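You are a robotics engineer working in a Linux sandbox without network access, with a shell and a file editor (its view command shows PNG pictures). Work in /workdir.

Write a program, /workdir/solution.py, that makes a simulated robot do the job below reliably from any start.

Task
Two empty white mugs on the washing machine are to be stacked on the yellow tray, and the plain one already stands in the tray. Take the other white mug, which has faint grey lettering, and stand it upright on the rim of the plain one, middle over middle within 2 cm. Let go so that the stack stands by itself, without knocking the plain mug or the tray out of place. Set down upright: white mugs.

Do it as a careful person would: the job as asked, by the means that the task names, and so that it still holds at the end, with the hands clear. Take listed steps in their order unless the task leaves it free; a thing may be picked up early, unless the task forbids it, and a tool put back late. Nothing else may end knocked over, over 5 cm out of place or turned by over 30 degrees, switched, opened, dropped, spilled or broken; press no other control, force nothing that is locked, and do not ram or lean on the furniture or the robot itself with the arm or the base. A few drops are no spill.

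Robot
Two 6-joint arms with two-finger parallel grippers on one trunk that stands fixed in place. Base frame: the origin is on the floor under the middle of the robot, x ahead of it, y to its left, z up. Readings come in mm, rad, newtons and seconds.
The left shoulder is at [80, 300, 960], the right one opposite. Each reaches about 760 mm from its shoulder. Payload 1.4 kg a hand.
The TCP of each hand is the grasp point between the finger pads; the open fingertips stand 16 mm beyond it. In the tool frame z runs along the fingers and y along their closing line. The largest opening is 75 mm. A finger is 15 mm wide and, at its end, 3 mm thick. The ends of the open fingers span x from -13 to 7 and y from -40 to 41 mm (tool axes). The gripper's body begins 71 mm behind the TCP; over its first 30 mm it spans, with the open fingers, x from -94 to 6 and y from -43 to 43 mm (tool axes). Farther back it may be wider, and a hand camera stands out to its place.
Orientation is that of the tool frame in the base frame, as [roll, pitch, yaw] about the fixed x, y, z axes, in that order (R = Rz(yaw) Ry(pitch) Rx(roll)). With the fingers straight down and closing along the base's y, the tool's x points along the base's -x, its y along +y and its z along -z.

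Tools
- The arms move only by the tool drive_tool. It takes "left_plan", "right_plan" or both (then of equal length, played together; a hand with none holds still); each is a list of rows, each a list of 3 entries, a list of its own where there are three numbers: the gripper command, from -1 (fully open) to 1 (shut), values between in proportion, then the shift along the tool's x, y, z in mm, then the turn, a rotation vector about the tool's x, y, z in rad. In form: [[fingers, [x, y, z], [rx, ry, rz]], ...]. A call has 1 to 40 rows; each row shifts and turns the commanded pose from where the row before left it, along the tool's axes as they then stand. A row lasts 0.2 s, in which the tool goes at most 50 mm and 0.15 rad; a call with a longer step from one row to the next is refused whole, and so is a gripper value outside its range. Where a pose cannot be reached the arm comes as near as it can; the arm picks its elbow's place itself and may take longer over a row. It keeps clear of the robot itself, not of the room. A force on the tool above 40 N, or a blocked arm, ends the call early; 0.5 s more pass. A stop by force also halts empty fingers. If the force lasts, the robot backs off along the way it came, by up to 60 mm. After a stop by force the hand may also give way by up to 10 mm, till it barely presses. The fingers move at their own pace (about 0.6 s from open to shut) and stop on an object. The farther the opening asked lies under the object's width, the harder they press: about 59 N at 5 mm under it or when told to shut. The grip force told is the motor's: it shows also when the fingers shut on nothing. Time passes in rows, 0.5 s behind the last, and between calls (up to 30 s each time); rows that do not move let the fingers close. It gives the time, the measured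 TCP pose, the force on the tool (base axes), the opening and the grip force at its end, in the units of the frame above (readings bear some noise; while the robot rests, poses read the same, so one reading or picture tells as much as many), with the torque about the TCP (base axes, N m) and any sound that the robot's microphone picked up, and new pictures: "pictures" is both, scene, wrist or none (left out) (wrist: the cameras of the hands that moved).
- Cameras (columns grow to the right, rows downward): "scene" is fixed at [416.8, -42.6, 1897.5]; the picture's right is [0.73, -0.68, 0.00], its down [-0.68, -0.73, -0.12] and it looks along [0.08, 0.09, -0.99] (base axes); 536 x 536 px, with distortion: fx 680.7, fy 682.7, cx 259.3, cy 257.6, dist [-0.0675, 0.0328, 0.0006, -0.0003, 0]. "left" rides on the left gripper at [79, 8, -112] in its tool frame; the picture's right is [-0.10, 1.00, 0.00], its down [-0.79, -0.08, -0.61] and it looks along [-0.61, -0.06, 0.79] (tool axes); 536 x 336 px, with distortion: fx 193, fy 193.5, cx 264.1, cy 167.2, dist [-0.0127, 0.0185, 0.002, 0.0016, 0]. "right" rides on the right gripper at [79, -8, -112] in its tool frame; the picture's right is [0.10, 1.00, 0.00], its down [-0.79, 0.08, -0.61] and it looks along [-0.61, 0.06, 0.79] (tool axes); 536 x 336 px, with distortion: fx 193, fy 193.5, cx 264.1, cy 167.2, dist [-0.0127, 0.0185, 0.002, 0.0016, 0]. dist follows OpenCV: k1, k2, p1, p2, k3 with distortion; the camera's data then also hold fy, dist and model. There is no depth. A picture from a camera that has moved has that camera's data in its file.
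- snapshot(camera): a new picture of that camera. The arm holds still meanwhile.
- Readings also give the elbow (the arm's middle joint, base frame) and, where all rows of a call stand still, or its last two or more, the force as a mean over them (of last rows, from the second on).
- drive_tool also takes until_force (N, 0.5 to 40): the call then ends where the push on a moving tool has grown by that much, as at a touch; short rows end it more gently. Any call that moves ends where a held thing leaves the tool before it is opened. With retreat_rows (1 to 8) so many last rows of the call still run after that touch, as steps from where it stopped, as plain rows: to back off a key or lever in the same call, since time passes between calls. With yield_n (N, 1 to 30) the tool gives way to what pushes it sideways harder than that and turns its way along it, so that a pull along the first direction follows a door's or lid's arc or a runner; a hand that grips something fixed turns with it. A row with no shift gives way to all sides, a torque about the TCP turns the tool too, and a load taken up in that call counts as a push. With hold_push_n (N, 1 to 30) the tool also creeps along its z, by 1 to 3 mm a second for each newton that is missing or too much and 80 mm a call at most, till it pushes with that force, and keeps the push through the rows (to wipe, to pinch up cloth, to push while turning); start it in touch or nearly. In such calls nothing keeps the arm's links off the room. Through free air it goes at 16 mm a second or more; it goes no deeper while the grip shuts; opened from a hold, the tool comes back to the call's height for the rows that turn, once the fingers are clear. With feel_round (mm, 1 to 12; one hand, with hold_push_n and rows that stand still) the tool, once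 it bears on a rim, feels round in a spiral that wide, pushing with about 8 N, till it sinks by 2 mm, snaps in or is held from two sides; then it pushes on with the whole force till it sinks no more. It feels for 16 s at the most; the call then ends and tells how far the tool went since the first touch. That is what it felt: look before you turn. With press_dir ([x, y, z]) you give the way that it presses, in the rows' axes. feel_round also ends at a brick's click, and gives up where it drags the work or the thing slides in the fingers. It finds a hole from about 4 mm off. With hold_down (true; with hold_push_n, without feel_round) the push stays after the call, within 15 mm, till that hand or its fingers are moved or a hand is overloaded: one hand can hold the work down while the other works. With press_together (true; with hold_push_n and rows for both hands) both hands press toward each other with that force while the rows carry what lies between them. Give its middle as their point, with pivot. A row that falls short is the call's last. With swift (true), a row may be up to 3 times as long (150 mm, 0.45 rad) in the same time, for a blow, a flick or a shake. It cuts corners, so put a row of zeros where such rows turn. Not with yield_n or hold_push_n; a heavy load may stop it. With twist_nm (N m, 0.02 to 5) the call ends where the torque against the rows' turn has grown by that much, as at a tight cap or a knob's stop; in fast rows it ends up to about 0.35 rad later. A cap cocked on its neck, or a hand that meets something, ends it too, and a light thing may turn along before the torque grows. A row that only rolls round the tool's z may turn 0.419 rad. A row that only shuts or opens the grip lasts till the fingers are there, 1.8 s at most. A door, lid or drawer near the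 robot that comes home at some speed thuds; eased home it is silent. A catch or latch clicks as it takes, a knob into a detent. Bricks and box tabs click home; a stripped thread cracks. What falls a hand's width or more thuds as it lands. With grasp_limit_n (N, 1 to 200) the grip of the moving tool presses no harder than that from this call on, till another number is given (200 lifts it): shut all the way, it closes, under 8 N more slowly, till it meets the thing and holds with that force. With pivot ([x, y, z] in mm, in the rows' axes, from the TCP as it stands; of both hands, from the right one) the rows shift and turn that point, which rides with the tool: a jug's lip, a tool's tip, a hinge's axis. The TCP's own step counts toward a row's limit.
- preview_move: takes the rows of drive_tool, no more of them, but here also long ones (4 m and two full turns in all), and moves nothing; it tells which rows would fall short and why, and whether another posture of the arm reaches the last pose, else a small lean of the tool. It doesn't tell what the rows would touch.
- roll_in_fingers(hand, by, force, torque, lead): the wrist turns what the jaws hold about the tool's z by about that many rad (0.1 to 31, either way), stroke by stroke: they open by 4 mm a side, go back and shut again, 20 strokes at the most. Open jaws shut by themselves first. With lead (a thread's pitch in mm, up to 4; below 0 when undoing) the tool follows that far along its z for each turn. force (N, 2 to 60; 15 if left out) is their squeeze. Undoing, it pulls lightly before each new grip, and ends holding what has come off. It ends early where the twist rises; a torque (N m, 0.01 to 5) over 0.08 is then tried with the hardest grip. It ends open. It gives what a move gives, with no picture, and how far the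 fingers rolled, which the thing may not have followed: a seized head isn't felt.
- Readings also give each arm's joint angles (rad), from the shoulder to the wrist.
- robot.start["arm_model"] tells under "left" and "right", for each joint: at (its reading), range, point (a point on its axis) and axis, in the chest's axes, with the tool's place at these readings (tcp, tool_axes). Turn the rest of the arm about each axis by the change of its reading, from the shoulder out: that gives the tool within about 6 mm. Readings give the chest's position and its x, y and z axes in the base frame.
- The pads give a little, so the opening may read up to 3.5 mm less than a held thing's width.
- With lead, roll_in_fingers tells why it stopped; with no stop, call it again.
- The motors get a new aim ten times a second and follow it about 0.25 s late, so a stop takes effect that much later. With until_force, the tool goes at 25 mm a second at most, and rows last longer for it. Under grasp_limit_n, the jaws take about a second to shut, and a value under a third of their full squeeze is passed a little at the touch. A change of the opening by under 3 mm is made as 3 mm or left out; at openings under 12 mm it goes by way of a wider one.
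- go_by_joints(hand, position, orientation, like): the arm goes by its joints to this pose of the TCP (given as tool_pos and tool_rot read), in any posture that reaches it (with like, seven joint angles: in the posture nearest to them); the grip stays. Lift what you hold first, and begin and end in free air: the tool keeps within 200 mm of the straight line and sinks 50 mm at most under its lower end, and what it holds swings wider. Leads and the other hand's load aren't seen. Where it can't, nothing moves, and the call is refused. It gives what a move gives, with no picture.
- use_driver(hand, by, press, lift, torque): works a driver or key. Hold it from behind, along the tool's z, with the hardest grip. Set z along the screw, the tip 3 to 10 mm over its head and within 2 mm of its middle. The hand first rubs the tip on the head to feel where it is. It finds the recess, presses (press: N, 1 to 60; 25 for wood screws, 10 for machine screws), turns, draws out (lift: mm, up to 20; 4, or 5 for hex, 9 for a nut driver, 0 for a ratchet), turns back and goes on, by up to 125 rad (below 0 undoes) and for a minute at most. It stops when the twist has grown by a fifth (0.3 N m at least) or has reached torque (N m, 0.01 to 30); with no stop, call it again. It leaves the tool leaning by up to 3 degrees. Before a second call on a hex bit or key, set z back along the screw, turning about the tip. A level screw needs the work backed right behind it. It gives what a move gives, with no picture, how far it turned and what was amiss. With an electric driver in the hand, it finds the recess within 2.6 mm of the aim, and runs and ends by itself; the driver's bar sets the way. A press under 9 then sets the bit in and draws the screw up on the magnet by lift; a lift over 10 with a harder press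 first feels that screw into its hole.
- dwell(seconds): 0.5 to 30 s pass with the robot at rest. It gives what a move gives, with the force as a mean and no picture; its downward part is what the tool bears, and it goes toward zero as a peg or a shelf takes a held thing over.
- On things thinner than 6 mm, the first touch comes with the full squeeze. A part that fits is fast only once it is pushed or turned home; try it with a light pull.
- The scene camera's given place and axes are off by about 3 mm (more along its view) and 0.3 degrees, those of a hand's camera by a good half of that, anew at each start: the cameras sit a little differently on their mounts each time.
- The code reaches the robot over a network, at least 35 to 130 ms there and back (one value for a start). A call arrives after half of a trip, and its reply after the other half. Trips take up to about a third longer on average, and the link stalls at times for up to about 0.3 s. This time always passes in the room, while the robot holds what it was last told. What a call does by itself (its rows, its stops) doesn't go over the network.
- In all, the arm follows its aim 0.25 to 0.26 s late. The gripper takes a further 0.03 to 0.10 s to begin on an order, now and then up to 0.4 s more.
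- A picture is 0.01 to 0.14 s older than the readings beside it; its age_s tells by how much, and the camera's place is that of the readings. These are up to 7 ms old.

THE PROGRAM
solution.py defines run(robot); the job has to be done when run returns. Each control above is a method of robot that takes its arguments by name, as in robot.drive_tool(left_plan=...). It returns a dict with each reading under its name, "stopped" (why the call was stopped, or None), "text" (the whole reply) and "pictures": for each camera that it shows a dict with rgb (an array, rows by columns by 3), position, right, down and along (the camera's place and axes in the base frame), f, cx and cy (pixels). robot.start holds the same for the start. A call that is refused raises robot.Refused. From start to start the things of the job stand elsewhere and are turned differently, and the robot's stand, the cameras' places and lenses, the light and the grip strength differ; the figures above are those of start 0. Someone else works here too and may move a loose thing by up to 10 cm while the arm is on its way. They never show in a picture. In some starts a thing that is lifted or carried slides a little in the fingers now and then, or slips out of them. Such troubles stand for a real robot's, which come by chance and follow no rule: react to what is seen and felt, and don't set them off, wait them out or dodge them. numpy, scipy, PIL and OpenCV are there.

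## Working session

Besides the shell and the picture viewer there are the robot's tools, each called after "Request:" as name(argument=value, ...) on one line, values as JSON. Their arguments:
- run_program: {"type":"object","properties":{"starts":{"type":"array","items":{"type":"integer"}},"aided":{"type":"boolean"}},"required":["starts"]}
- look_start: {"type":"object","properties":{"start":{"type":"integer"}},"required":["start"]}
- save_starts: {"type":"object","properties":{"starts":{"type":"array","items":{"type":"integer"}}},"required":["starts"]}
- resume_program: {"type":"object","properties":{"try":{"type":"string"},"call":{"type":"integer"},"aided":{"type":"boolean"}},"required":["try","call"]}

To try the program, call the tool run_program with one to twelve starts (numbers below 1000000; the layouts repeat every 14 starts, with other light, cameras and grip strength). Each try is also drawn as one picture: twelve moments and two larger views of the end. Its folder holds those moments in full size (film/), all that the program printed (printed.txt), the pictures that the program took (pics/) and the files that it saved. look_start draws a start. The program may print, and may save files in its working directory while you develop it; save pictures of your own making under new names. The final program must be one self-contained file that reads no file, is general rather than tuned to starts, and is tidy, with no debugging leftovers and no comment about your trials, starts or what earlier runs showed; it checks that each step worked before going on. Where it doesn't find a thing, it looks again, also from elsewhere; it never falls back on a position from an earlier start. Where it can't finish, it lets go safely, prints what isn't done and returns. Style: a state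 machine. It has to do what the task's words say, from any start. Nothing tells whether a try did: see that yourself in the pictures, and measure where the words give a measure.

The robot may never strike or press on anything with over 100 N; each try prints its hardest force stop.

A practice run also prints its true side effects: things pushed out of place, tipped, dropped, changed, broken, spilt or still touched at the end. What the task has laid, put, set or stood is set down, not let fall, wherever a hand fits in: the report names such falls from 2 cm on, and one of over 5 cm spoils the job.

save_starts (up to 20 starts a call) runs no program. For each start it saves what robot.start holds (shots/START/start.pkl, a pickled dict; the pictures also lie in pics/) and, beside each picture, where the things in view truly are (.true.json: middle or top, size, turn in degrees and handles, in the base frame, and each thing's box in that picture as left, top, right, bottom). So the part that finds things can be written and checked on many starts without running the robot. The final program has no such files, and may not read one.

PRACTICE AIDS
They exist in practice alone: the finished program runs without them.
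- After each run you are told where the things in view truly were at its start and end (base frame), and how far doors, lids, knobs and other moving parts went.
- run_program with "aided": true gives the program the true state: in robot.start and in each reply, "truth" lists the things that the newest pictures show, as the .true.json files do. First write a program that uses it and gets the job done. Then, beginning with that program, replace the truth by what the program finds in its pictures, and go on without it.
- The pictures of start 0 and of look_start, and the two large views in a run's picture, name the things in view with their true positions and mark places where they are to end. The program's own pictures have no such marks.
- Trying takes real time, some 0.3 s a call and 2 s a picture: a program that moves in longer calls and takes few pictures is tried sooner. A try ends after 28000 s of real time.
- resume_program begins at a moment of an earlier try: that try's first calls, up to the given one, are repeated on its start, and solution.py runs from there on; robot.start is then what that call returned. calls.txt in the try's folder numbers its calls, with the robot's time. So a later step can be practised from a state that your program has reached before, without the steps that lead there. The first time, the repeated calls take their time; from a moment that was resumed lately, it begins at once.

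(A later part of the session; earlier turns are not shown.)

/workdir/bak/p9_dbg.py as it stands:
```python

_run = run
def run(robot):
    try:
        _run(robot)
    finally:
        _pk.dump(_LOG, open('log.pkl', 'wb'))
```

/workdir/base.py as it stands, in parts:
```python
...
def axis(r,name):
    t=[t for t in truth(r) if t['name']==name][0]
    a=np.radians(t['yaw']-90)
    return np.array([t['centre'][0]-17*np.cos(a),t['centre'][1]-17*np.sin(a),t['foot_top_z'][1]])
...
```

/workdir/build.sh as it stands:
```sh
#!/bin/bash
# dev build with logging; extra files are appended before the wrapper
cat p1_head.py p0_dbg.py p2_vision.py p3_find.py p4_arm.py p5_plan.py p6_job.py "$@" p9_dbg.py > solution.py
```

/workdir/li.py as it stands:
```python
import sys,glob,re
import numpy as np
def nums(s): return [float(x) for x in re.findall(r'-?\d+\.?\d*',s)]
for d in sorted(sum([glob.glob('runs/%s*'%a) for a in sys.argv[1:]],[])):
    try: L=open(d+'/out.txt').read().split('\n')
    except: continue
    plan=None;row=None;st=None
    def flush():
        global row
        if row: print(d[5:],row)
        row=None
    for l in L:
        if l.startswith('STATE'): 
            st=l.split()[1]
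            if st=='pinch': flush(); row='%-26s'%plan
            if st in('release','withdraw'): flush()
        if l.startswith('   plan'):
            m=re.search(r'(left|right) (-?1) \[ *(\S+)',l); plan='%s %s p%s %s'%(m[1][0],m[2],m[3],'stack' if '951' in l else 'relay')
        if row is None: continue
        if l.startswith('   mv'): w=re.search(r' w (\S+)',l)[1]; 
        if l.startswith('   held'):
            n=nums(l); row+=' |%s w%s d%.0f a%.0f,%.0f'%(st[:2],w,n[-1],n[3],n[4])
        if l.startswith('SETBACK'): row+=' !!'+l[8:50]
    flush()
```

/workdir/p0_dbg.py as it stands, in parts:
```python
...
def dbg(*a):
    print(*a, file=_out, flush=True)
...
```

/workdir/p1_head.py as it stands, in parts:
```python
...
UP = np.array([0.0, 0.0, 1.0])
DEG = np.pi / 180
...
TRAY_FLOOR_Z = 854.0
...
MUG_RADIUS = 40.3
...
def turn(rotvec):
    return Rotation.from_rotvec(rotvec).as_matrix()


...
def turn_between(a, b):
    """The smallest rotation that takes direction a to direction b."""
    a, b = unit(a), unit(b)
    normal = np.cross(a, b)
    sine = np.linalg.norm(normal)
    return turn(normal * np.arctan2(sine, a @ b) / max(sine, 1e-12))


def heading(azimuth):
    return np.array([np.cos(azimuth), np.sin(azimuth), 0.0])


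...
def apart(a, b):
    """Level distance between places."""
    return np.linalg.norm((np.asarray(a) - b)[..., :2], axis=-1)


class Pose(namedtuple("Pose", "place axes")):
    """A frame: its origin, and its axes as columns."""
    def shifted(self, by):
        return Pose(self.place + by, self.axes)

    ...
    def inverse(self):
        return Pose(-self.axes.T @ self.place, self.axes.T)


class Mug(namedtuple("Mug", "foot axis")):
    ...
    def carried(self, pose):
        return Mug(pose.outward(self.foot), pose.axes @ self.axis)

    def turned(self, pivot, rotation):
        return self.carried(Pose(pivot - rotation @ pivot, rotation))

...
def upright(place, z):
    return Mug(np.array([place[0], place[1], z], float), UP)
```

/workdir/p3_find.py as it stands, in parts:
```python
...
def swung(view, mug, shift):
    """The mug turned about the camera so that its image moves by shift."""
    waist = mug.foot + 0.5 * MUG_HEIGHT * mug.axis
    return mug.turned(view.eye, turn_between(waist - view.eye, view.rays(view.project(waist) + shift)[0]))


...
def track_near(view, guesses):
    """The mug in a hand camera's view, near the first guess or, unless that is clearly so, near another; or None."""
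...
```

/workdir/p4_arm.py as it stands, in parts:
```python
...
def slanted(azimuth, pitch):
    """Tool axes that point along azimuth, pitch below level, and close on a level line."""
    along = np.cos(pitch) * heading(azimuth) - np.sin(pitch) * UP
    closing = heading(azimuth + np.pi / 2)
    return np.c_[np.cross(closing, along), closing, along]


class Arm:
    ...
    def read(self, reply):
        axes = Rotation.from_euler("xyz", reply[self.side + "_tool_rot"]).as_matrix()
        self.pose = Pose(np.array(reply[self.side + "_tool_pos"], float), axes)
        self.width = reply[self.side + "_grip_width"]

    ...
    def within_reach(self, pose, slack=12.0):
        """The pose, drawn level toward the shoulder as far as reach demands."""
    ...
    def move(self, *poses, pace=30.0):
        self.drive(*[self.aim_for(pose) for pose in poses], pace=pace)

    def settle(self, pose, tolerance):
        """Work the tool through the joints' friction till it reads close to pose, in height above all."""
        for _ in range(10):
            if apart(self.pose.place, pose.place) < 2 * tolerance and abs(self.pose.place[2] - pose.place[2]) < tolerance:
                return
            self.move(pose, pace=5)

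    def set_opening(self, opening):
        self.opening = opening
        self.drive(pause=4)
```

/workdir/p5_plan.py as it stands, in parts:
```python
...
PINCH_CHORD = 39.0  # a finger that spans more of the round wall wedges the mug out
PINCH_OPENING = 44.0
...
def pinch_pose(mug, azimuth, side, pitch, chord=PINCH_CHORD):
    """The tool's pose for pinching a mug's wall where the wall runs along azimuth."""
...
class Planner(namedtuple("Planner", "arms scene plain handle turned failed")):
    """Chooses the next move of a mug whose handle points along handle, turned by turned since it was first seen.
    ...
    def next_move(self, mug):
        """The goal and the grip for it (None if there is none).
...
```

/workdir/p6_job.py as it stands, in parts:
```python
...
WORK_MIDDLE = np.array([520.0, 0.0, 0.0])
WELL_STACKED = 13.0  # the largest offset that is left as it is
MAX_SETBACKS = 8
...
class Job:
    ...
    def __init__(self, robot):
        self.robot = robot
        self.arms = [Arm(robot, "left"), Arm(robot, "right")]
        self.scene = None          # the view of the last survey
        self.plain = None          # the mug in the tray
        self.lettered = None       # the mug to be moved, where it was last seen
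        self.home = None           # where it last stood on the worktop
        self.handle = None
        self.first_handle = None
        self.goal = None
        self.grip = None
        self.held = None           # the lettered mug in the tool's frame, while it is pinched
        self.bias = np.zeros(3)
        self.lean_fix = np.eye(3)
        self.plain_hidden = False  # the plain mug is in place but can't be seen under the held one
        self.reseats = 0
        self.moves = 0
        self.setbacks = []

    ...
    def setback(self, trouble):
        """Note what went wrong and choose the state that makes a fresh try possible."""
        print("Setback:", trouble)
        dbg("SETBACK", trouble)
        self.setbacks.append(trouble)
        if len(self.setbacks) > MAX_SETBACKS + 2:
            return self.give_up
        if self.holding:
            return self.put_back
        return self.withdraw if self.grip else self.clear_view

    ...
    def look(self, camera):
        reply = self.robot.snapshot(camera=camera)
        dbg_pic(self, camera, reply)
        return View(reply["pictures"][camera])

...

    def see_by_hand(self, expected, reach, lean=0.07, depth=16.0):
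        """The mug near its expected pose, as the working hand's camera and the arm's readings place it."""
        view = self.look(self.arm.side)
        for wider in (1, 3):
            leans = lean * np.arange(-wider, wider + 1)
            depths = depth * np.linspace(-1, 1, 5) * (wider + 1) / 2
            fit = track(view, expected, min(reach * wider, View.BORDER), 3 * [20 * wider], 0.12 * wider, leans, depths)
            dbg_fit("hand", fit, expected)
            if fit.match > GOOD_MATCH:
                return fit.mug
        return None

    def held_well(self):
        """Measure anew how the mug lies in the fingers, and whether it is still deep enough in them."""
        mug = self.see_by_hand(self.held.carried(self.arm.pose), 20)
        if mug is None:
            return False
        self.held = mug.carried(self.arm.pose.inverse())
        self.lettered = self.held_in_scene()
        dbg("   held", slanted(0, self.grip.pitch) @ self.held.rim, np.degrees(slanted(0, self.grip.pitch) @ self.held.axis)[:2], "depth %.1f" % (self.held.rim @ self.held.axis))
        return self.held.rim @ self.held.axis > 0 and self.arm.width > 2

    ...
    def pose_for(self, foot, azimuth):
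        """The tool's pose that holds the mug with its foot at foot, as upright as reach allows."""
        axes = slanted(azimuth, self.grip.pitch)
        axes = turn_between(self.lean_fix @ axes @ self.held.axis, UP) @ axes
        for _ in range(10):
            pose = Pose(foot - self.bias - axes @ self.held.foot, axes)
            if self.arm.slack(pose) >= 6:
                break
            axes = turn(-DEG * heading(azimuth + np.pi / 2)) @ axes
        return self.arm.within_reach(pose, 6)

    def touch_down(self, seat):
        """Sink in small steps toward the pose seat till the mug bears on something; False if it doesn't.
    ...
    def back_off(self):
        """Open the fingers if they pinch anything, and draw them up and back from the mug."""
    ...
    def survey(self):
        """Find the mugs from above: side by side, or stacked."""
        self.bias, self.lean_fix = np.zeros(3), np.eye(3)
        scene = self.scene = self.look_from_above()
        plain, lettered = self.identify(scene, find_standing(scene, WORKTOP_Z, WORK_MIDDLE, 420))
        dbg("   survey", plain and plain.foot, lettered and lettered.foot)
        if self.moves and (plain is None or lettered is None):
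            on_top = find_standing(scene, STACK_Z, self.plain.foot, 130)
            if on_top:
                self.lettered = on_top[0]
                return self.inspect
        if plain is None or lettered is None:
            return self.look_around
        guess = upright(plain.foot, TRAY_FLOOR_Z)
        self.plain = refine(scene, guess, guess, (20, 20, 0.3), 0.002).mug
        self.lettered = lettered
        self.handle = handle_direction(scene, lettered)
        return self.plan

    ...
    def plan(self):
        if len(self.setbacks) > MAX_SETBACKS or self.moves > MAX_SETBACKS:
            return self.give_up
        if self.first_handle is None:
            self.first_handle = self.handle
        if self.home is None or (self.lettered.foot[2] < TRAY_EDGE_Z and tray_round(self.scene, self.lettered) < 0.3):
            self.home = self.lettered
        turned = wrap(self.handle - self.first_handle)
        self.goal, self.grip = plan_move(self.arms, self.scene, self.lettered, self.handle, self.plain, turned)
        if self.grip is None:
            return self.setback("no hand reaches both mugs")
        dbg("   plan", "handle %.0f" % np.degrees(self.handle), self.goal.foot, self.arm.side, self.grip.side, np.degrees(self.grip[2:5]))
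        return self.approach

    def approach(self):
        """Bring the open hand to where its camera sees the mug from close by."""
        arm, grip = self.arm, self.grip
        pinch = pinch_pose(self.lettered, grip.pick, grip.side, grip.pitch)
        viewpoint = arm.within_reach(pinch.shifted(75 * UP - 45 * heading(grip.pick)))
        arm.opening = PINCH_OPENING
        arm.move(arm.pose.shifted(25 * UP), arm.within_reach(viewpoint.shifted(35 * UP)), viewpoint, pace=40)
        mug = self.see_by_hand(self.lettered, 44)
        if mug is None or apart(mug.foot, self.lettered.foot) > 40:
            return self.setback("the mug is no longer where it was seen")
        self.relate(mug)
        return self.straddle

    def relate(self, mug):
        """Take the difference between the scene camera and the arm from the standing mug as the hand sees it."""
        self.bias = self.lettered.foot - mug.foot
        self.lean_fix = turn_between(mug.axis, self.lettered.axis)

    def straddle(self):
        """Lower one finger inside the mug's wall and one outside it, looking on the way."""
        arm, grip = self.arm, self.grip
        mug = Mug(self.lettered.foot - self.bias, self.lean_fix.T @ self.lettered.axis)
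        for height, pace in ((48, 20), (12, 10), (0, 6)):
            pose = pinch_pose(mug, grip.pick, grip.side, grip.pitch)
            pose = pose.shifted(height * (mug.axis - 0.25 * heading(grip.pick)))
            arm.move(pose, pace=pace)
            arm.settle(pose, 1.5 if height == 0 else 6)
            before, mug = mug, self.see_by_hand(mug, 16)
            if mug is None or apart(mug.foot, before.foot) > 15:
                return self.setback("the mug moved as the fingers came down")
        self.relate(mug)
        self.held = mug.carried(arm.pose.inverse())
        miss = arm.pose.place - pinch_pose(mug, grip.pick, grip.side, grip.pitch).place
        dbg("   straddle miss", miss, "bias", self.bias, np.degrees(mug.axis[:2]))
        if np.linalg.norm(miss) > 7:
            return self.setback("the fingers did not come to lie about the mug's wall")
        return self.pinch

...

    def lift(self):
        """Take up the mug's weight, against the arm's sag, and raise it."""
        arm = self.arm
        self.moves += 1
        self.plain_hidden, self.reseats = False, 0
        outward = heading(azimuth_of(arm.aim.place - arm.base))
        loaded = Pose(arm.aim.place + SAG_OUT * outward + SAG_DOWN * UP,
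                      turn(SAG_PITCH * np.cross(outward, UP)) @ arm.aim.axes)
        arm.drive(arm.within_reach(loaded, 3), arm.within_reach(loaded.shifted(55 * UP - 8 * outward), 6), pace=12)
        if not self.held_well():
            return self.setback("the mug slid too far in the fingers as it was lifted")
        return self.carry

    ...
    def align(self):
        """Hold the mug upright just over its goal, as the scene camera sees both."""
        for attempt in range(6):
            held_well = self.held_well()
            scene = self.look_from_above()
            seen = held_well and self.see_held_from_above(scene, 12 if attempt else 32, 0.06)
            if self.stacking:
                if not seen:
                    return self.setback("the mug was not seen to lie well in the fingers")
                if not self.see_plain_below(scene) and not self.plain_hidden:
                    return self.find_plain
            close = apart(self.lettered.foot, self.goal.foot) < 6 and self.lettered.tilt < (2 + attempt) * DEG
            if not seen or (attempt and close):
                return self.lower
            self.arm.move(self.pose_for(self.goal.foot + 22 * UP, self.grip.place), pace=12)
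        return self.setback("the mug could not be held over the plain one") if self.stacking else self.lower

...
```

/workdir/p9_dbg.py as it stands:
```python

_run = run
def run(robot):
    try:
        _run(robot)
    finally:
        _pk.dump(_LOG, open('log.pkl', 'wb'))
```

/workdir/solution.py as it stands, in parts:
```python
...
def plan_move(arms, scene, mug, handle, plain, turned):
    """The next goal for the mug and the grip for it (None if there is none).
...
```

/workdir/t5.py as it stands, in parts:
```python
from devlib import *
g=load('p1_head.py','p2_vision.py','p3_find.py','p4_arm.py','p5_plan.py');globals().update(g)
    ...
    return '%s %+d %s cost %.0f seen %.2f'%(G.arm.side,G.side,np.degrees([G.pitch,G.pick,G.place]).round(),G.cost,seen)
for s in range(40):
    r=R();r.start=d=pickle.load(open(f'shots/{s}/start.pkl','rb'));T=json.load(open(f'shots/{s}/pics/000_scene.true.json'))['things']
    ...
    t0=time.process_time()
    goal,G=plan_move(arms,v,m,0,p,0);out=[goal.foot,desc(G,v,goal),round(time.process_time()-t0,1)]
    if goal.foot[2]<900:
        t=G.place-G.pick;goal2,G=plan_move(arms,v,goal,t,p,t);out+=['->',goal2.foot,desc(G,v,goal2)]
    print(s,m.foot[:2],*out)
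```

```bash
cd /workdir && python3 - <<'E'
def sub(f,a,b):
    s=open(f).read(); assert s.count(a)==1,(f,a,s.count(a)); open(f,'w').write(s.replace(a,b))
f='p6_job.py'
sub(f,'''WELL_STACKED = 13.0''','''WIDEST_PINCH = 7.8  # a wider one lies too deep on the round wall
WELL_STACKED = 13.0''')
sub(f,'''        self.grip = None
        self.held = None ''','''        self.grip = None
        self.chord = PINCH_CHORD
        self.failed = []           # the grips that went wrong with the mug where it stands now
        self.held = None ''')
sub(f,'''        self.setbacks.append(trouble)
        if len(self.setbacks) > MAX_SETBACKS + 2:''','''        self.setbacks.append(trouble)
        self.failed += [self.grip] if self.grip else []
        if len(self.setbacks) > MAX_SETBACKS + 2:''')
s=open(f).read()
a=s.index('    def see_by_hand(');b=s.index('        if mug is None:\n            return False\n        self.held =')
s=s[:a]+'''    def see_standing(self, expected):
        """The standing mug as the working hand's camera and the arm's readings place it, or None."""
        view = self.look(self.arm.side)
        return track_near(view, [swung(view, expected, np.array(shift)) for shift in product((0, -46, 46), repeat=2)])

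    def held_well(self):
        """Measure anew how the mug lies in the fingers, and whether it is still deep enough in them."""
        tool = self.arm.pose
        guesses = [self.held.carried(tool).turned(tool.place, turn(angle * DEG * tool.axes[:, 1]))
                   for angle in (0, -9, 9, -18, 18)]
        mug = track_near(self.look(self.arm.side), guesses)
'''+s[b:]
open(f,'w').write(s)
sub(f,'''        """The tool's pose that holds the mug with its foot at foot, as upright as reach allows."""
        axes = slanted(azimuth, self.grip.pitch)
        axes = turn_between(self.lean_fix @ axes @ self.held.axis, UP) @ axes
        for _ in range(10):
            pose = Pose(foot - self.bias - axes @ self.held.foot, axes)
            if self.arm.slack(pose) >= 6:
                break
            axes = turn(-DEG * heading(azimuth + np.pi / 2)) @ axes
        return self.arm.within_reach(pose, 6)
''','''        """The tool's pose that holds the mug with its foot at foot, as upright as reach allows."""
        slack = 6 if apart(foot, self.plain.foot) < MUG_RADIUS else 20
        axes = slanted(azimuth, self.grip.pitch)
        axes = turn_between(self.lean_fix @ axes @ self.held.axis, UP) @ axes
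        for tilt in np.arange(16) * DEG:
            tilted = turn(-tilt * heading(azimuth + np.pi / 2)) @ axes
            pose = Pose(foot + MUG_RADIUS * tilt * UP - self.bias - tilted @ self.held.foot, tilted)
            if self.arm.slack(pose) >= slack:
                break
        return self.arm.within_reach(pose, slack)
''')
sub(f,'''        guess = upright(plain.foot, TRAY_FLOOR_Z)
        self.plain = refine''','''        if self.failed and apart(lettered.foot, self.lettered.foot) > 25:
            self.failed = []
        guess = upright(plain.foot, TRAY_FLOOR_Z)
        self.plain = refine''')
sub(f,'''        self.goal, self.grip = plan_move(self.arms, self.scene, self.lettered, self.handle, self.plain, turned)
''','''        planner = Planner(self.arms, self.scene, self.plain, self.handle, turned, self.failed)
        self.goal, self.grip = planner.next_move(self.lettered)
        self.chord = PINCH_CHORD
''')
sub(f,'''pinch.shifted(75 * UP - 45 * heading(grip.pick))''','''pinch.shifted(82 * UP - 48 * heading(grip.pick))''')
sub(f,'''        mug = self.see_by_hand(self.lettered, 44)
        if mug is None or apart(mug.foot, self.lettered.foot) > 40:
            return self.setback("the mug is no longer where it was seen")
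''','''        mug = self.see_standing(self.lettered)
        if mug is None or apart(mug.foot, self.lettered.foot) > 25 + 170 * mug.tilt:
            return self.setback("the hand's camera did not find the mug where it had been seen")
''')
s=open(f).read()
a=s.index('        for height, pace in ((48');b=s.index('    def lift(')
s=s[:a]+'''        for height, tolerance in ((48, 0), (12, 0), (0, 2.5), (0, 3), (0, 4)):
            pose = pinch_pose(mug, grip.pick, grip.side, grip.pitch, self.chord)
            pose = pose.shifted(height * (mug.axis - 0.25 * heading(grip.pick)))
            arm.move(pose, pace=6 + 0.3 * height)
            arm.settle(pose, 4 if height else 1.5)
            before, mug = mug, self.see_standing(mug)
            if mug is None or apart(mug.foot, before.foot) > 15:
                return self.setback("the mug was lost from its place as the fingers came down")
            miss = arm.pose.place - pinch_pose(mug, grip.pick, grip.side, grip.pitch, self.chord).place
            dbg("   straddle miss", miss)
            if abs(miss @ mug.axis) < tolerance and np.linalg.norm(miss) < 2 * tolerance:
                self.relate(mug)
                dbg("   bias", self.bias, np.degrees(mug.axis[:2]))
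                self.held = mug.carried(arm.pose.inverse())
                return self.pinch
        return self.setback("the fingers did not come to lie about the mug's wall")

    def pinch(self):
        """Shut the fingers on the wall; if they lie too deep, try again higher up."""
        arm = self.arm
        arm.set_opening(0.0)
        if arm.width > WIDEST_PINCH and self.chord > PINCH_CHORD - 6:
            self.chord -= min(2.5 * (arm.width - WIDEST_PINCH) + 3, 6)
            dbg("   REPINCH", arm.width, self.chord)
            self.held = None
            arm.set_opening(PINCH_OPENING)
            return self.straddle
        if arm.width > 11 or not self.held_well():
            self.back_off()
            return self.setback("the fingers did not close well on the mug's wall")
        return self.lift

'''+s[b:]
open(f,'w').write(s)
sub(f,'''            close = apart(self.lettered.foot, self.goal.foot) < 6 and self.lettered.tilt < (2 + attempt) * DEG
            if not seen or (attempt and close):
''','''            offset = apart(self.lettered.foot, self.goal.foot)
            close = offset < 6 and self.lettered.tilt < (2 + attempt) * DEG if self.stacking else offset < 12
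            if not seen or (attempt and close):
''')
E
sed -i 's/^    goal,G=plan_move(arms,v,m,0,p,0)/    goal,G=Planner(arms,v,p,0,0,[]).next_move(m)/; s/goal2,G=plan_move(arms,v,goal,t,p,t)/goal2,G=Planner(arms,v,p,t,t,[]).next_move(goal)/; s/range(40)/range(14)/' t5.py && python3 t5.py; ./build.sh; cat sm.py; grep -h -A3 "STATE approach" runs/010_start{6,9,12}/out.txt | grep -E "pic|fit" | cut -c1-130
```

```text
0 [565. -97.] [600. 130. 951.] left +1 [ 36. -25.  -3.] cost -34 seen 0.55 0.2
1 [ 467. -225.] [ 477.8 -125.6  850. ] right -1 [56.  5. 18.] cost -56 seen 0.56 2.3 -> [500.  80. 951.] left +1 [ 50. -22. -22.] cost -48 seen 0.66
2 [ 545. -200.] [495.4 -69.1 850. ] right -1 [56.  7. 33.] cost -54 seen 0.53 2.5 -> [500. 130. 951.] left +1 [ 50.  -6. -16.] cost -48 seen 0.68
3 [574. -67.] [550. 130. 951.] left +1 [ 42. -22. -25.] cost -37 seen 0.50 0.2
4 [ 382. -141.] [500. 130. 951.] left +1 [ 56. -20.   4.] cost -50 seen 0.52 0.3
5 [ 463. -152.] [500. 130. 951.] left +1 [ 46. -34. -26.] cost -44 seen 0.56 0.3
6 [ 518. -192.] [511.3 -72.2 850. ] right -1 [56.  8. 22.] cost -56 seen 0.64 2.4 -> [500. 130. 951.] left +1 [ 50. -16. -26.] cost -48 seen 0.55
7 [ 363. -169.] [500.  80. 951.] left +1 [ 50. -33. -22.] cost -45 seen 0.49 0.2
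8 [ 529. -137.] [550.  80. 951.] left +1 [ 39. -29. -30.] cost -35 seen 0.51 0.2
9 [525. -67.] [500. 130. 951.] left +1 [ 50. -34. -36.] cost -45 seen 0.49 0.2
10 [ 448.  -190.3] [550.  80. 951.] left +1 [ 39. -38. -30.] cost -37 seen 0.57 0.2
11 [555. -87.] [600. 180. 951.] left +1 [ 33. -34. -28.] cost -31 seen 0.56 0.9
12 [491. -48.] [500. 130. 951.] left +1 [ 56. -25.   4.] cost -53 seen 0.56 0.2
13 [ 402. -178.] [500.  80. 951.] left +1 [ 50. -30. -22.] cost -46 seen 0.50 0.2
import sys,re,glob
for d in sorted(glob.glob('runs/%s*'%sys.argv[1])):
    L=open(d+'/out.txt').read().split('\n');o=[]
    for l in L:
        l=re.sub(r'\s+',' ',l).strip()
        if l.startswith('STATE'): o.append(l[6:])
        elif l.startswith(('SETBACK','DONE','plan','contact','straddle miss')): o.append('<'+l[:110].replace('straddle ','')+'>')
    pics=[l for l in L if l.startswith('   pic') and 'wrapp' in l]
    print(d[5:],' '.join(o),'\n    END',pics[-1][3:] if pics else '')
   pic 1 right  wrapp [572 -193 850] yaw 1 tilt 0 plain [500 130 854] yaw 0 tilt 0
   fit hand [ 546.7 -211.1  887.7] d [ 24.8 -18.8  37.7] lean [-5.3  1.8] match 0.28 seen 1.00
   pic 3 right  wrapp [600 -194 850] yaw 1 tilt 0 plain [500 130 854] yaw 0 tilt 0
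   fit hand [ 600.4 -181.3  872.8] d [-4.  13.2 22.8] lean [-3.  -4.7] match 0.65 seen 0.76
   pic 1 left  wrapp [532 -125 850] yaw -2 tilt 0 plain [500 130 854] yaw 0 tilt 0
   fit hand [ 517.4 -103.   860.6] d [ -1.3 -34.1  10.6] lean [ 2.1 -1.9] match 0.31 seen 1.00
   pic 3 left  wrapp [535 -153 850] yaw -2 tilt 0 plain [500 130 854] yaw 0 tilt 0
   fit hand [ 535.  -154.6  855.7] d [6.5 0.5 5.7] lean [-0.1 -0.9] match 0.52 seen 0.81
   pic 1 left  wrapp [430 -58 850] yaw -2 tilt 0 plain [500 130 854] yaw 0 tilt 0
   fit hand [501.  -24.6 850.6] d [ 5.9 24.9  0.6] lean [ 4.2 -2.4] match 0.23 seen 0.90
   pic 3 left  wrapp [405 -62 850] yaw -3 tilt 0 plain [500 130 854] yaw 0 tilt 0
   fit hand [400.8 -62.6 850.8] d [-7.6  1.3  0.8] lean [1.9 0.7] match 0.60 seen 0.87
```

```bash
cd /workdir && sed -i 's/> 25 + 170 \* mug.tilt/> 32 + 150 * mug.tilt/' p6_job.py && ./build.sh && python3 -c "import solution" ; rm -f out.txt; sed -i "s/'contact','straddle miss'/'contact','REPINCH','bias'/" sm.py
```

```text
(no output)
```

Request:
run_program(starts=[8,5,14,22,25,36], aided=true)

```text
start 8: the program ran to its end; ended at 69 s after 56 calls; force stops 0; side effects: none; picture: runs/011_start8/film.png
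truly, at the start (base frame, mm): wrapped mug blank middle [546.0, -137.0, 898.0], turned 90.0 degrees; plain mug middle [567.0, 80.0, 902.0], turned 90.0 degrees; washing machine start button middle [384.0, -255.0, 760.0], slid to -0.0 (shut 0.0, open 2.0); tumble dryer start button middle [364.0, 385.0, 760.0], slid to -0.0 (shut 0.0, open 2.0); washing machine soap drawer middle [467.0, 186.0, 770.0], slid to 0.0 (shut 0.0, open 200.0); washing machine power button middle [384.0, -150.0, 760.0], slid to -0.0 (shut 0.0, open 2.0); tumble dryer power button middle [364.0, 490.0, 760.0], slid to -0.0 (shut 0.0, open 2.0); finished work tray middle [550.0, 80.0, 865.0], turned -180.0 degrees; lint roller middle [520.0, 550.0, 876.0], turned 100.0 degrees; washing machine program dial middle [376.0, 5.0, 776.0], turned to -0.0 degrees (shut 0.0, open 315.0); laundry detergent middle [740.0, -120.0, 991.0], turned -90.0 degrees; fabric softener middle [760.0, 120.0, 981.0], turned -100.0 degrees
truly, at the end (base frame, mm): wrapped mug blank middle [566.0, 83.0, 999.0], turned 94.0 degrees; plain mug middle [567.0, 80.0, 902.0], turned 90.0 degrees; washing machine start button middle [384.0, -255.0, 760.0], slid to -0.0 (shut 0.0, open 2.0); washing machine power button middle [384.0, -150.0, 760.0], slid to -0.0 (shut 0.0, open 2.0); washing machine soap drawer middle [467.0, 186.0, 770.0], slid to 0.0 (shut 0.0, open 200.0); lint roller middle [520.0, 550.0, 876.0], turned 100.0 degrees; finished work tray middle [550.0, 80.0, 865.0], turned -180.0 degrees; washing machine program dial middle [376.0, 5.0, 776.0], turned to -0.0 degrees (shut 0.0, open 315.0)
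truly, parts that move: washing machine start button slides from 0 (shut) to 2 (open) mm: -0 at the start, -0 to -0 on the way, -0 at the end; tumble dryer start button slides from 0 (shut) to 2 (open) mm: -0 at the start, -0 to -0 on the way, -0 at the end; washing machine soap drawer slides from 0 (shut) to 200 (open) mm: 0 at the start, 0 to 0 on the way, 0 at the end; washing machine power button slides from 0 (shut) to 2 (open) mm: -0 at the start, -0 to -0 on the way, -0 at the end; tumble dryer power button slides from 0 (shut) to 2 (open) mm: -0 at the start, -0 to -0 on the way, -0 at the end; washing machine program dial turns from 0 (shut) to 315 (open) degrees: -0 at the start, -0 to -0 on the way, -0 at the end
Done: the mug stands on the plain one, 2 mm from its middle.

start 5: the program ran to its end; ended at 67 s after 50 calls; force stops 0; side effects: none; picture: runs/011_start5/film.png
truly, at the start (base frame, mm): wrapped mug blank middle [480.0, -152.0, 898.0], turned 90.0 degrees; plain mug middle [517.0, 130.0, 902.0], turned 90.0 degrees; washing machine soap drawer middle [417.0, 236.0, 770.0], slid to 0.0 (shut 0.0, open 200.0); washing machine start button middle [334.0, -205.0, 760.0], slid to -0.0 (shut 0.0, open 2.0); finished work tray middle [500.0, 130.0, 865.0], turned -180.0 degrees; tumble dryer start button middle [314.0, 435.0, 760.0], slid to -0.0 (shut 0.0, open 2.0); washing machine power button middle [334.0, -100.0, 760.0], slid to -0.0 (shut 0.0, open 2.0); washing machine program dial middle [326.0, 55.0, 776.0], turned to -0.0 degrees (shut 0.0, open 315.0); lint roller middle [470.0, 600.0, 876.0], turned 100.0 degrees; fabric softener middle [710.0, 170.0, 981.0], turned -100.0 degrees; laundry detergent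 middle [690.0, -70.0, 991.0], turned -90.0 degrees; lid middle [710.0, 170.0, 1098.0], turned -100.0 degrees; lid middle [690.0, -70.0, 1116.0], turned -90.0 degrees
truly, at the end (base frame, mm): wrapped mug blank middle [515.0, 138.0, 999.0], turned 118.0 degrees; plain mug middle [517.0, 130.0, 902.0], turned 90.0 degrees; washing machine start button middle [334.0, -205.0, 760.0], slid to -0.0 (shut 0.0, open 2.0); washing machine soap drawer middle [417.0, 236.0, 770.0], slid to 0.0 (shut 0.0, open 200.0); finished work tray middle [500.0, 130.0, 865.0], turned 180.0 degrees; washing machine power button middle [334.0, -100.0, 760.0], slid to -0.0 (shut 0.0, open 2.0); washing machine program dial middle [326.0, 55.0, 776.0], turned to -0.0 degrees (shut 0.0, open 315.0); fabric softener middle [710.0, 170.0, 981.0], turned -100.0 degrees; lid middle [710.0, 170.0, 1098.0], turned -100.0 degrees
truly, parts that move: washing machine soap drawer slides from 0 (shut) to 200 (open) mm: 0 at the start, 0 to 0 on the way, 0 at the end; washing machine start button slides from 0 (shut) to 2 (open) mm: -0 at the start, -0 to -0 on the way, -0 at the end; tumble dryer start button slides from 0 (shut) to 2 (open) mm: -0 at the start, -0 to -0 on the way, -0 at the end; washing machine power button slides from 0 (shut) to 2 (open) mm: -0 at the start, -0 to -0 on the way, -0 at the end; washing machine program dial turns from 0 (shut) to 315 (open) degrees: -0 at the start, -0 to -0 on the way, -0 at the end
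Setback: the mug was lost from its place as the fingers came down
Done: the mug stands on the plain one, 1 mm from its middle.

start 14: the program ran to its end; ended at 52 s after 43 calls; force stops 0; side effects: none; picture: runs/011_start14/film.png
truly, at the start (base frame, mm): wrapped mug blank middle [582.0, -97.0, 898.0], turned 90.0 degrees; plain mug middle [617.0, 130.0, 902.0], turned 90.0 degrees; washing machine start button middle [434.0, -205.0, 760.0], slid to -0.0 (shut 0.0, open 2.0); washing machine soap drawer middle [517.0, 236.0, 770.0], slid to 0.0 (shut 0.0, open 200.0); tumble dryer start button middle [414.0, 435.0, 760.0], slid to -0.0 (shut 0.0, open 2.0); washing machine power button middle [434.0, -100.0, 760.0], slid to -0.0 (shut 0.0, open 2.0); finished work tray middle [600.0, 130.0, 865.0], turned -180.0 degrees; washing machine program dial middle [426.0, 55.0, 776.0], turned to -0.0 degrees (shut 0.0, open 315.0); tumble dryer power button middle [414.0, 540.0, 760.0], slid to -0.0 (shut 0.0, open 2.0); lint roller middle [570.0, 600.0, 876.0], turned 100.0 degrees; tumble dryer program dial middle [406.0, 695.0, 776.0], turned to -0.0 degrees (shut 0.0, open 315.0); fabric softener middle [810.0, 170.0, 981.0], turned -100.0 degrees
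truly, at the end (base frame, mm): wrapped mug blank middle [615.0, 140.0, 999.0], turned 120.0 degrees; plain mug middle [617.0, 130.0, 902.0], turned 90.0 degrees; tumble dryer start button middle [414.0, 435.0, 760.0], slid to -0.0 (shut 0.0, open 2.0); washing machine start button middle [434.0, -205.0, 760.0], slid to -0.0 (shut 0.0, open 2.0); washing machine soap drawer middle [517.0, 236.0, 770.0], slid to 0.0 (shut 0.0, open 200.0); washing machine power button middle [434.0, -100.0, 760.0], slid to -0.0 (shut 0.0, open 2.0); washing machine program dial middle [426.0, 55.0, 776.0], turned to -0.0 degrees (shut 0.0, open 315.0); finished work tray middle [600.0, 130.0, 865.0], turned 180.0 degrees; lint roller middle [570.0, 600.0, 876.0], turned 100.0 degrees; tumble dryer program dial middle [406.0, 695.0, 776.0], turned to -0.0 degrees (shut 0.0, open 315.0)
truly, parts that move: washing machine start button slides from 0 (shut) to 2 (open) mm: -0 at the start, -0 to -0 on the way, -0 at the end; washing machine soap drawer slides from 0 (shut) to 200 (open) mm: 0 at the start, 0 to 0 on the way, 0 at the end; tumble dryer start button slides from 0 (shut) to 2 (open) mm: -0 at the start, -0 to -0 on the way, -0 at the end; washing machine power button slides from 0 (shut) to 2 (open) mm: -0 at the start, -0 to -0 on the way, -0 at the end; washing machine program dial turns from 0 (shut) to 315 (open) degrees: -0 at the start, -0 to -0 on the way, -0 at the end; tumble dryer power button slides from 0 (shut) to 2 (open) mm: -0 at the start, -0 to -0 on the way, -0 at the end; tumble dryer program dial turns from 0 (shut) to 315 (open) degrees: -0 at the start, -0 to -0 on the way, -0 at the end
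Done: the mug stands on the plain one, 3 mm from its middle.

start 22: the program ran to its end; ended at 56 s after 47 calls; force stops 0; side effects: none; picture: runs/011_start22/film.png
truly, at the start (base frame, mm): wrapped mug blank middle [546.0, -137.0, 898.0], turned 90.0 degrees; plain mug middle [567.0, 80.0, 902.0], turned 90.0 degrees; washing machine start button middle [384.0, -255.0, 760.0], slid to -0.0 (shut 0.0, open 2.0); tumble dryer start button middle [364.0, 385.0, 760.0], slid to -0.0 (shut 0.0, open 2.0); washing machine soap drawer middle [467.0, 186.0, 770.0], slid to 0.0 (shut 0.0, open 200.0); washing machine power button middle [384.0, -150.0, 760.0], slid to -0.0 (shut 0.0, open 2.0); tumble dryer power button middle [364.0, 490.0, 760.0], slid to -0.0 (shut 0.0, open 2.0); finished work tray middle [550.0, 80.0, 865.0], turned -180.0 degrees; washing machine program dial middle [376.0, 5.0, 776.0], turned to -0.0 degrees (shut 0.0, open 315.0); lint roller middle [520.0, 550.0, 876.0], turned 100.0 degrees; laundry detergent middle [740.0, -120.0, 991.0], turned -90.0 degrees; fabric softener middle [760.0, 120.0, 981.0], turned -100.0 degrees
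truly, at the end (base frame, mm): wrapped mug blank middle [564.0, 85.0, 999.0], turned 97.0 degrees; plain mug middle [567.0, 80.0, 902.0], turned 90.0 degrees; washing machine start button middle [384.0, -255.0, 760.0], slid to -0.0 (shut 0.0, open 2.0); washing machine soap drawer middle [467.0, 186.0, 770.0], slid to 0.0 (shut 0.0, open 200.0); washing machine power button middle [384.0, -150.0, 760.0], slid to -0.0 (shut 0.0, open 2.0); lint roller middle [520.0, 550.0, 876.0], turned 100.0 degrees; finished work tray middle [550.0, 80.0, 865.0], turned 180.0 degrees; washing machine program dial middle [376.0, 5.0, 776.0], turned to -0.0 degrees (shut 0.0, open 315.0)
truly, parts that move: washing machine start button slides from 0 (shut) to 2 (open) mm: -0 at the start, -0 to -0 on the way, -0 at the end; tumble dryer start button slides from 0 (shut) to 2 (open) mm: -0 at the start, -0 to -0 on the way, -0 at the end; washing machine soap drawer slides from 0 (shut) to 200 (open) mm: 0 at the start, 0 to 0 on the way, 0 at the end; washing machine power button slides from 0 (shut) to 2 (open) mm: -0 at the start, -0 to -0 on the way, -0 at the end; tumble dryer power button slides from 0 (shut) to 2 (open) mm: -0 at the start, -0 to -0 on the way, -0 at the end; washing machine program dial turns from 0 (shut) to 315 (open) degrees: -0 at the start, -0 to -0 on the way, -0 at the end
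Done: the mug stands on the plain one, 4 mm from its middle.

start 25: the program ran to its end; ended at 59 s after 53 calls; force stops 0; side effects: none; picture: runs/011_start25/film.png
truly, at the start (base frame, mm): wrapped mug blank middle [572.0, -87.0, 898.0], turned 90.0 degrees; plain mug middle [617.0, 180.0, 902.0], turned 90.0 degrees; washing machine soap drawer middle [517.0, 286.0, 770.0], slid to 0.0 (shut 0.0, open 200.0); washing machine start button middle [434.0, -155.0, 760.0], slid to -0.0 (shut 0.0, open 2.0); tumble dryer start button middle [414.0, 485.0, 760.0], slid to -0.0 (shut 0.0, open 2.0); washing machine program dial middle [426.0, 105.0, 776.0], turned to -0.0 degrees (shut 0.0, open 315.0); finished work tray middle [600.0, 180.0, 865.0], turned -180.0 degrees; washing machine power button middle [434.0, -50.0, 760.0], slid to -0.0 (shut 0.0, open 2.0); tumble dryer power button middle [414.0, 590.0, 760.0], slid to -0.0 (shut 0.0, open 2.0); lint roller middle [570.0, 650.0, 876.0], turned 100.0 degrees; fabric softener middle [810.0, 220.0, 981.0], turned -100.0 degrees
truly, at the end (base frame, mm): wrapped mug blank middle [617.0, 186.0, 999.0], turned 114.0 degrees; plain mug middle [617.0, 180.0, 902.0], turned 90.0 degrees; washing machine soap drawer middle [517.0, 286.0, 770.0], slid to 0.0 (shut 0.0, open 200.0); washing machine start button middle [434.0, -155.0, 760.0], slid to -0.0 (shut 0.0, open 2.0); washing machine program dial middle [426.0, 105.0, 776.0], turned to -0.0 degrees (shut 0.0, open 315.0); finished work tray middle [600.0, 180.0, 865.0], turned -180.0 degrees; washing machine power button middle [434.0, -50.0, 760.0], slid to -0.0 (shut 0.0, open 2.0)
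truly, parts that move: washing machine soap drawer slides from 0 (shut) to 200 (open) mm: 0 at the start, 0 to 0 on the way, 0 at the end; washing machine start button slides from 0 (shut) to 2 (open) mm: -0 at the start, -0 to -0 on the way, -0 at the end; tumble dryer start button slides from 0 (shut) to 2 (open) mm: -0 at the start, -0 to -0 on the way, -0 at the end; washing machine program dial turns from 0 (shut) to 315 (open) degrees: -0 at the start, -0 to -0 on the way, -0 at the end; washing machine power button slides from 0 (shut) to 2 (open) mm: -0 at the start, -0 to -0 on the way, -0 at the end; tumble dryer power button slides from 0 (shut) to 2 (open) mm: -0 at the start, -0 to -0 on the way, -0 at the end
Done: the mug stands on the plain one, 2 mm from its middle.

start 36: the program ran to its end; ended at 109 s after 88 calls; force stops 0; side effects: none; picture: runs/011_start36/film.png
truly, at the start (base frame, mm): wrapped mug blank middle [546.0, -137.0, 898.0], turned 90.0 degrees; plain mug middle [567.0, 80.0, 902.0], turned 90.0 degrees; washing machine start button middle [384.0, -255.0, 760.0], slid to -0.0 (shut 0.0, open 2.0); tumble dryer start button middle [364.0, 385.0, 760.0], slid to -0.0 (shut 0.0, open 2.0); washing machine soap drawer middle [467.0, 186.0, 770.0], slid to 0.0 (shut 0.0, open 200.0); washing machine power button middle [384.0, -150.0, 760.0], slid to -0.0 (shut 0.0, open 2.0); tumble dryer power button middle [364.0, 490.0, 760.0], slid to -0.0 (shut 0.0, open 2.0); finished work tray middle [550.0, 80.0, 865.0], turned -180.0 degrees; washing machine program dial middle [376.0, 5.0, 776.0], turned to -0.0 degrees (shut 0.0, open 315.0); lint roller middle [520.0, 550.0, 876.0], turned 100.0 degrees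; laundry detergent middle [740.0, -120.0, 991.0], turned -90.0 degrees; fabric softener middle [760.0, 120.0, 981.0], turned -100.0 degrees
truly, at the end (base frame, mm): wrapped mug blank middle [564.0, 88.0, 999.0], turned 114.0 degrees; plain mug middle [567.0, 80.0, 902.0], turned 90.0 degrees; washing machine start button middle [384.0, -255.0, 760.0], slid to -0.0 (shut 0.0, open 2.0); washing machine soap drawer middle [467.0, 186.0, 770.0], slid to 0.0 (shut 0.0, open 200.0); washing machine power button middle [384.0, -150.0, 760.0], slid to -0.0 (shut 0.0, open 2.0); finished work tray middle [550.0, 80.0, 865.0], turned -180.0 degrees; washing machine program dial middle [376.0, 5.0, 776.0], turned to -0.0 degrees (shut 0.0, open 315.0)
truly, parts that move: washing machine start button slides from 0 (shut) to 2 (open) mm: -0 at the start, -0 to -0 on the way, -0 at the end; tumble dryer start button slides from 0 (shut) to 2 (open) mm: -0 at the start, -0 to -0 on the way, -0 at the end; washing machine soap drawer slides from 0 (shut) to 200 (open) mm: 0 at the start, 0 to 0 on the way, 0 at the end; washing machine power button slides from 0 (shut) to 2 (open) mm: -0 at the start, -0 to -0 on the way, -0 at the end; tumble dryer power button slides from 0 (shut) to 2 (open) mm: -0 at the start, -0 to -0 on the way, -0 at the end; washing machine program dial turns from 0 (shut) to 315 (open) degrees: -0 at the start, -0 to -0 on the way, -0 at the end
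Setback: the arm halted (stopped in row 6 (left hand): the arm was blocked; the commanded pose is now the measured one)
Done: the mug stands on the plain one, 3 mm from its middle.
```

```bash
cd /workdir && python3 sm.py 011 | cut -c1-700; python3 li.py 011 | cut -c1-200; grep -n -B14 -A8 "SETBACK" runs/011_start36/out.txt | cut -c1-200; grep -h "fit hand" runs/011*/out.txt | awk '{print $2}' | sort | uniq -c
```

```text
011_start14 clear_view survey plan <plan handle 0 [599.5 137.8 951. ] left 1 [ 36. -34.2 -12.6]> approach straddle <bias [ -4. 21.6 -25. ] [-5.6 1.5]> pinch lift carry align lower <contact gap 2.1> release withdraw survey inspect <DONE 2.618776914155828> 
    END pic 14 scene  wrapp [600 132 951] yaw 30 tilt 0 plain [600 130 854] yaw 0 tilt 0
011_start22 clear_view survey plan <plan handle 0 [552.7 82. 951. ] left 1 [ 39. -29.1 -29.6]> approach straddle <bias [ 10.1 31.2 -39.4] [-5.2 9.9]> pinch lift carry align lower <contact gap -5.1> release withdraw survey inspect <DONE 4.393280244384377> 
    END pic 16 scene  wrapp [547 83 951] yaw 7 tilt 0 plain [550 80 854] yaw 0 tilt 0
011_start25 clear_view survey plan <plan handle -6 [596.5 190.4 951. ] left 1 [ 39. -33.8 -7.3]> approach straddle <bias [ 1.2 6. -2.6] [1.1 0.3]> pinch lift carry align lower <contact gap 0.5> release withdraw survey inspect <DONE 2.4782703772361585> 
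    END pic 16 scene  wrapp [601 179 951] yaw 24 tilt 0 plain [600 180 854] yaw 0 tilt 0
011_start36 clear_view survey plan <plan handle -3 [554.9 77.6 951. ] left 1 [ 36. -39.3 -19.9]> approach straddle <bias [ 9.8 17.8 -40.7] [-4.3 7.2]> pinch lift carry <SETBACK the arm halted (stopped in row 6 (left hand): the arm was blocked; the commanded pose is now the measu> put_back align lower release withdraw survey plan <plan handle 6 [554.9 77.6 951. ] left 1 [ 39. -29.1 -19.9]> approach straddle <bias [ 8.3 21.3 -40. ] [-3.4 6.6]> pinch lift carry align lower <contact gap -3.7> release withdraw survey inspect <DONE 2.884758983350443> 
    END pic 28 scene  wrapp [548 81 951] yaw 24 tilt 0 plain [550 80 854] yaw 0 tilt 0
011_start5 clear_view survey plan <plan handle 0 [497.4 136.2 951. ] left 1 [ 46. -34.2 -25.6]> approach straddle <SETBACK the mug was lost from its place as the fingers came down> withdraw survey plan <plan handle 3 [497.4 136.2 951. ] left 1 [ 56. -28.1 -5.6]> approach straddle <bias [-3. -0.9 4. ] [ 2.1 -2.3]> pinch lift carry align lower <contact gap -1.0> release withdraw survey inspect <DONE 0.6359849377564576> 
    END pic 19 scene  wrapp [500 130 951] yaw 28 tilt 0 plain [500 130 854] yaw 0 tilt 0
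011_start8 clear_view survey plan <plan handle 0 [551.1 83.6 951. ] left 1 [ 39. -29.1 -29.5]> approach straddle <bias [ 8.8 26.3 -39.3] [-4.8 8.5]> pinch <REPINCH 8.2 35.0> straddle <bias [ 11.1 33. -36.4] [-3.9 7. ]> pinch lift carry align lower <contact gap -3.1> release withdraw survey inspect <DONE 2.4262309114595983> 
    END pic 18 scene  wrapp [549 82 951] yaw 4 tilt 0 plain [550 80 854] yaw 0 tilt 0
011_start14 l 1 p36. stack             |pi w6.9 d10 a-0,1 |li w6.9 d10 a-0,1 |ca w6.9 d10 a-0,1 |al w5.9 d8 a-4,2 |al w5.9 d12 a-6,2 |lo w5.9 d12 a-5,1
011_start22 l 1 p39. stack             |pi w7.0 d8 a1,2 |li w7.0 d12 a-2,2 |ca w7.0 d11 a-2,1 |al w7.0 d10 a-3,1 |al w7.0 d10 a-3,1 |al w7.0 d10 a-2,1 |lo w7.0 d10 a-3,1
011_start25 l 1 p39. stack             |pi w7.0 d10 a-0,-0 |li w6.6 d10 a-0,-2 |ca w6.6 d9 a-1,-1 |al w6.6 d9 a-2,-0 |al w6.6 d10 a-2,-0 |al w6.6 d12 a-3,0 |lo w6.6 d10 a-2,-0
011_start36 l 1 p36. stack             |pi w6.5 d9 a0,1 |li w6.5 d10 a-0,2 !!the arm halted (stopped in row 6 (left han |al w6.5 d10 a-2,2 |al w6.5 d10 a-1,2
011_start36 l 1 p39. stack             |pi w5.5 d8 a0,1 |li w5.5 d8 a-0,2 |ca w5.5 d8 a-1,2 |al w5.5 d9 a-2,2 |al w5.5 d9 a-2,2 |al w5.5 d9 a-2,2 |lo w5.5 d9 a-2,2
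011_start5 l 1 p56. stack             |pi w6.7 d20 a-0,2 |li w6.7 d20 a-1,3 |ca w6.7 d20 a-1,3 |al w6.2 d20 a-3,3 |al w6.0 d20 a-3,3 |al w6.0 d20 a-3,3 |lo w6.0 d20 a-3,3
011_start8 l 1 p39. stack            
011_start8 l 1 p39. stack             |pi w6.3 d5 a-1,-0 |li w6.3 d5 a-1,-0 |ca w5.9 d5 a-1,-1 |al w6.3 d5 a-2,-0 |al w5.9 d5 a-2,-0 |lo w5.9 d5 a-2,-1
38-   straddle miss [ 0.8 -4.7 -1.3]
39-   bias [  9.8  17.8 -40.7] [-4.3  7.2]
40-STATE pinch
41-   mv l 31.0 [ 544.6 -124.6  977.1] lag [-1.   0.4  9.8] [-0.3 -1.  -0. ] F [ 6.9 -0.5 -0.2] w 6.5 slack 54  
42-   pic 6 left  wrapp [532 -141 852] yaw 6 tilt 2 plain [550 80 854] yaw 0 tilt 0
43-   fit hand1 [ 526.6 -163.3  892.8] d [ 0.9 -4.5  1.8] lean [-3.5  8.4] match 0.64 seen 0.86
44-   held [ -1.4 -34.8  10. ] [0.2 1.3] depth 9.3
45-STATE lift
46-   mv l 33.5 [ 541.8 -121.3 1024.1] lag [ 6.3 -0.2 38.8] [-0.4 -5.4 -0. ] F [-3.2 -0.6 -5.4] w 6.5 slack 33  
47-   pic 7 left  wrapp [529 -138 897] yaw 6 tilt 2 plain [550 80 854] yaw 0 tilt 0
48-   fit hand1 [ 524.7 -162.3  940.7] d [ 1.1 -2.7  1. ] lean [-3.7  8.7] match 0.62 seen 0.89
49-   held [  0.1 -35.8  10.6] [-0.5  1.5] depth 9.6
50-STATE carry
51-   mv l 36.2 [ 535.4 -114.2 1098.2] lag [ 6.3 -3.9 53.7] [-0.4 -8.7 -0.3] F [-0.5  0.5 -2.1] w 6.5 slack 17 stopped in row 6 (left hand): the arm was blocked; the commanded pose is now the measured
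52:SETBACK the arm halted (stopped in row 6 (left hand): the arm was blocked; the commanded pose is now the measured one)
53-STATE put_back
54-   mv l 38.2 [ 542.1 -120.  1016.5] lag [-1.2 -0.6 -1.2] [-0.4 -0.3 -0.2] F [ 1.3  0.5 -0.7] w 6.5 slack 40  ['stops so far: 1']
55-STATE align
56-   pic 8 left  wrapp [530 -134 890] yaw 6 tilt 1 plain [550 80 854] yaw 0 tilt 0
57-   fit hand1 [ 526.7 -159.1  932.6] d [ 0.7 -1.1  1.1] lean [-5.   7.8] match 0.61 seen 0.91
58-   held [ -0.7 -35.4  11.5] [-1.7  2. ] depth 10.2
59-   pic 9 scene  wrapp [530 -134 890] yaw 6 tilt 1 plain [550 80 854] yaw 0 tilt 0
60-   fit above [ 534.1 -137.3  891.9] d [-2.4  4.1  0. ] lean [ 0.1 -0.1] match 0.78 seen 0.58
     63 hand1
      7 hand5
      9 hand9
```

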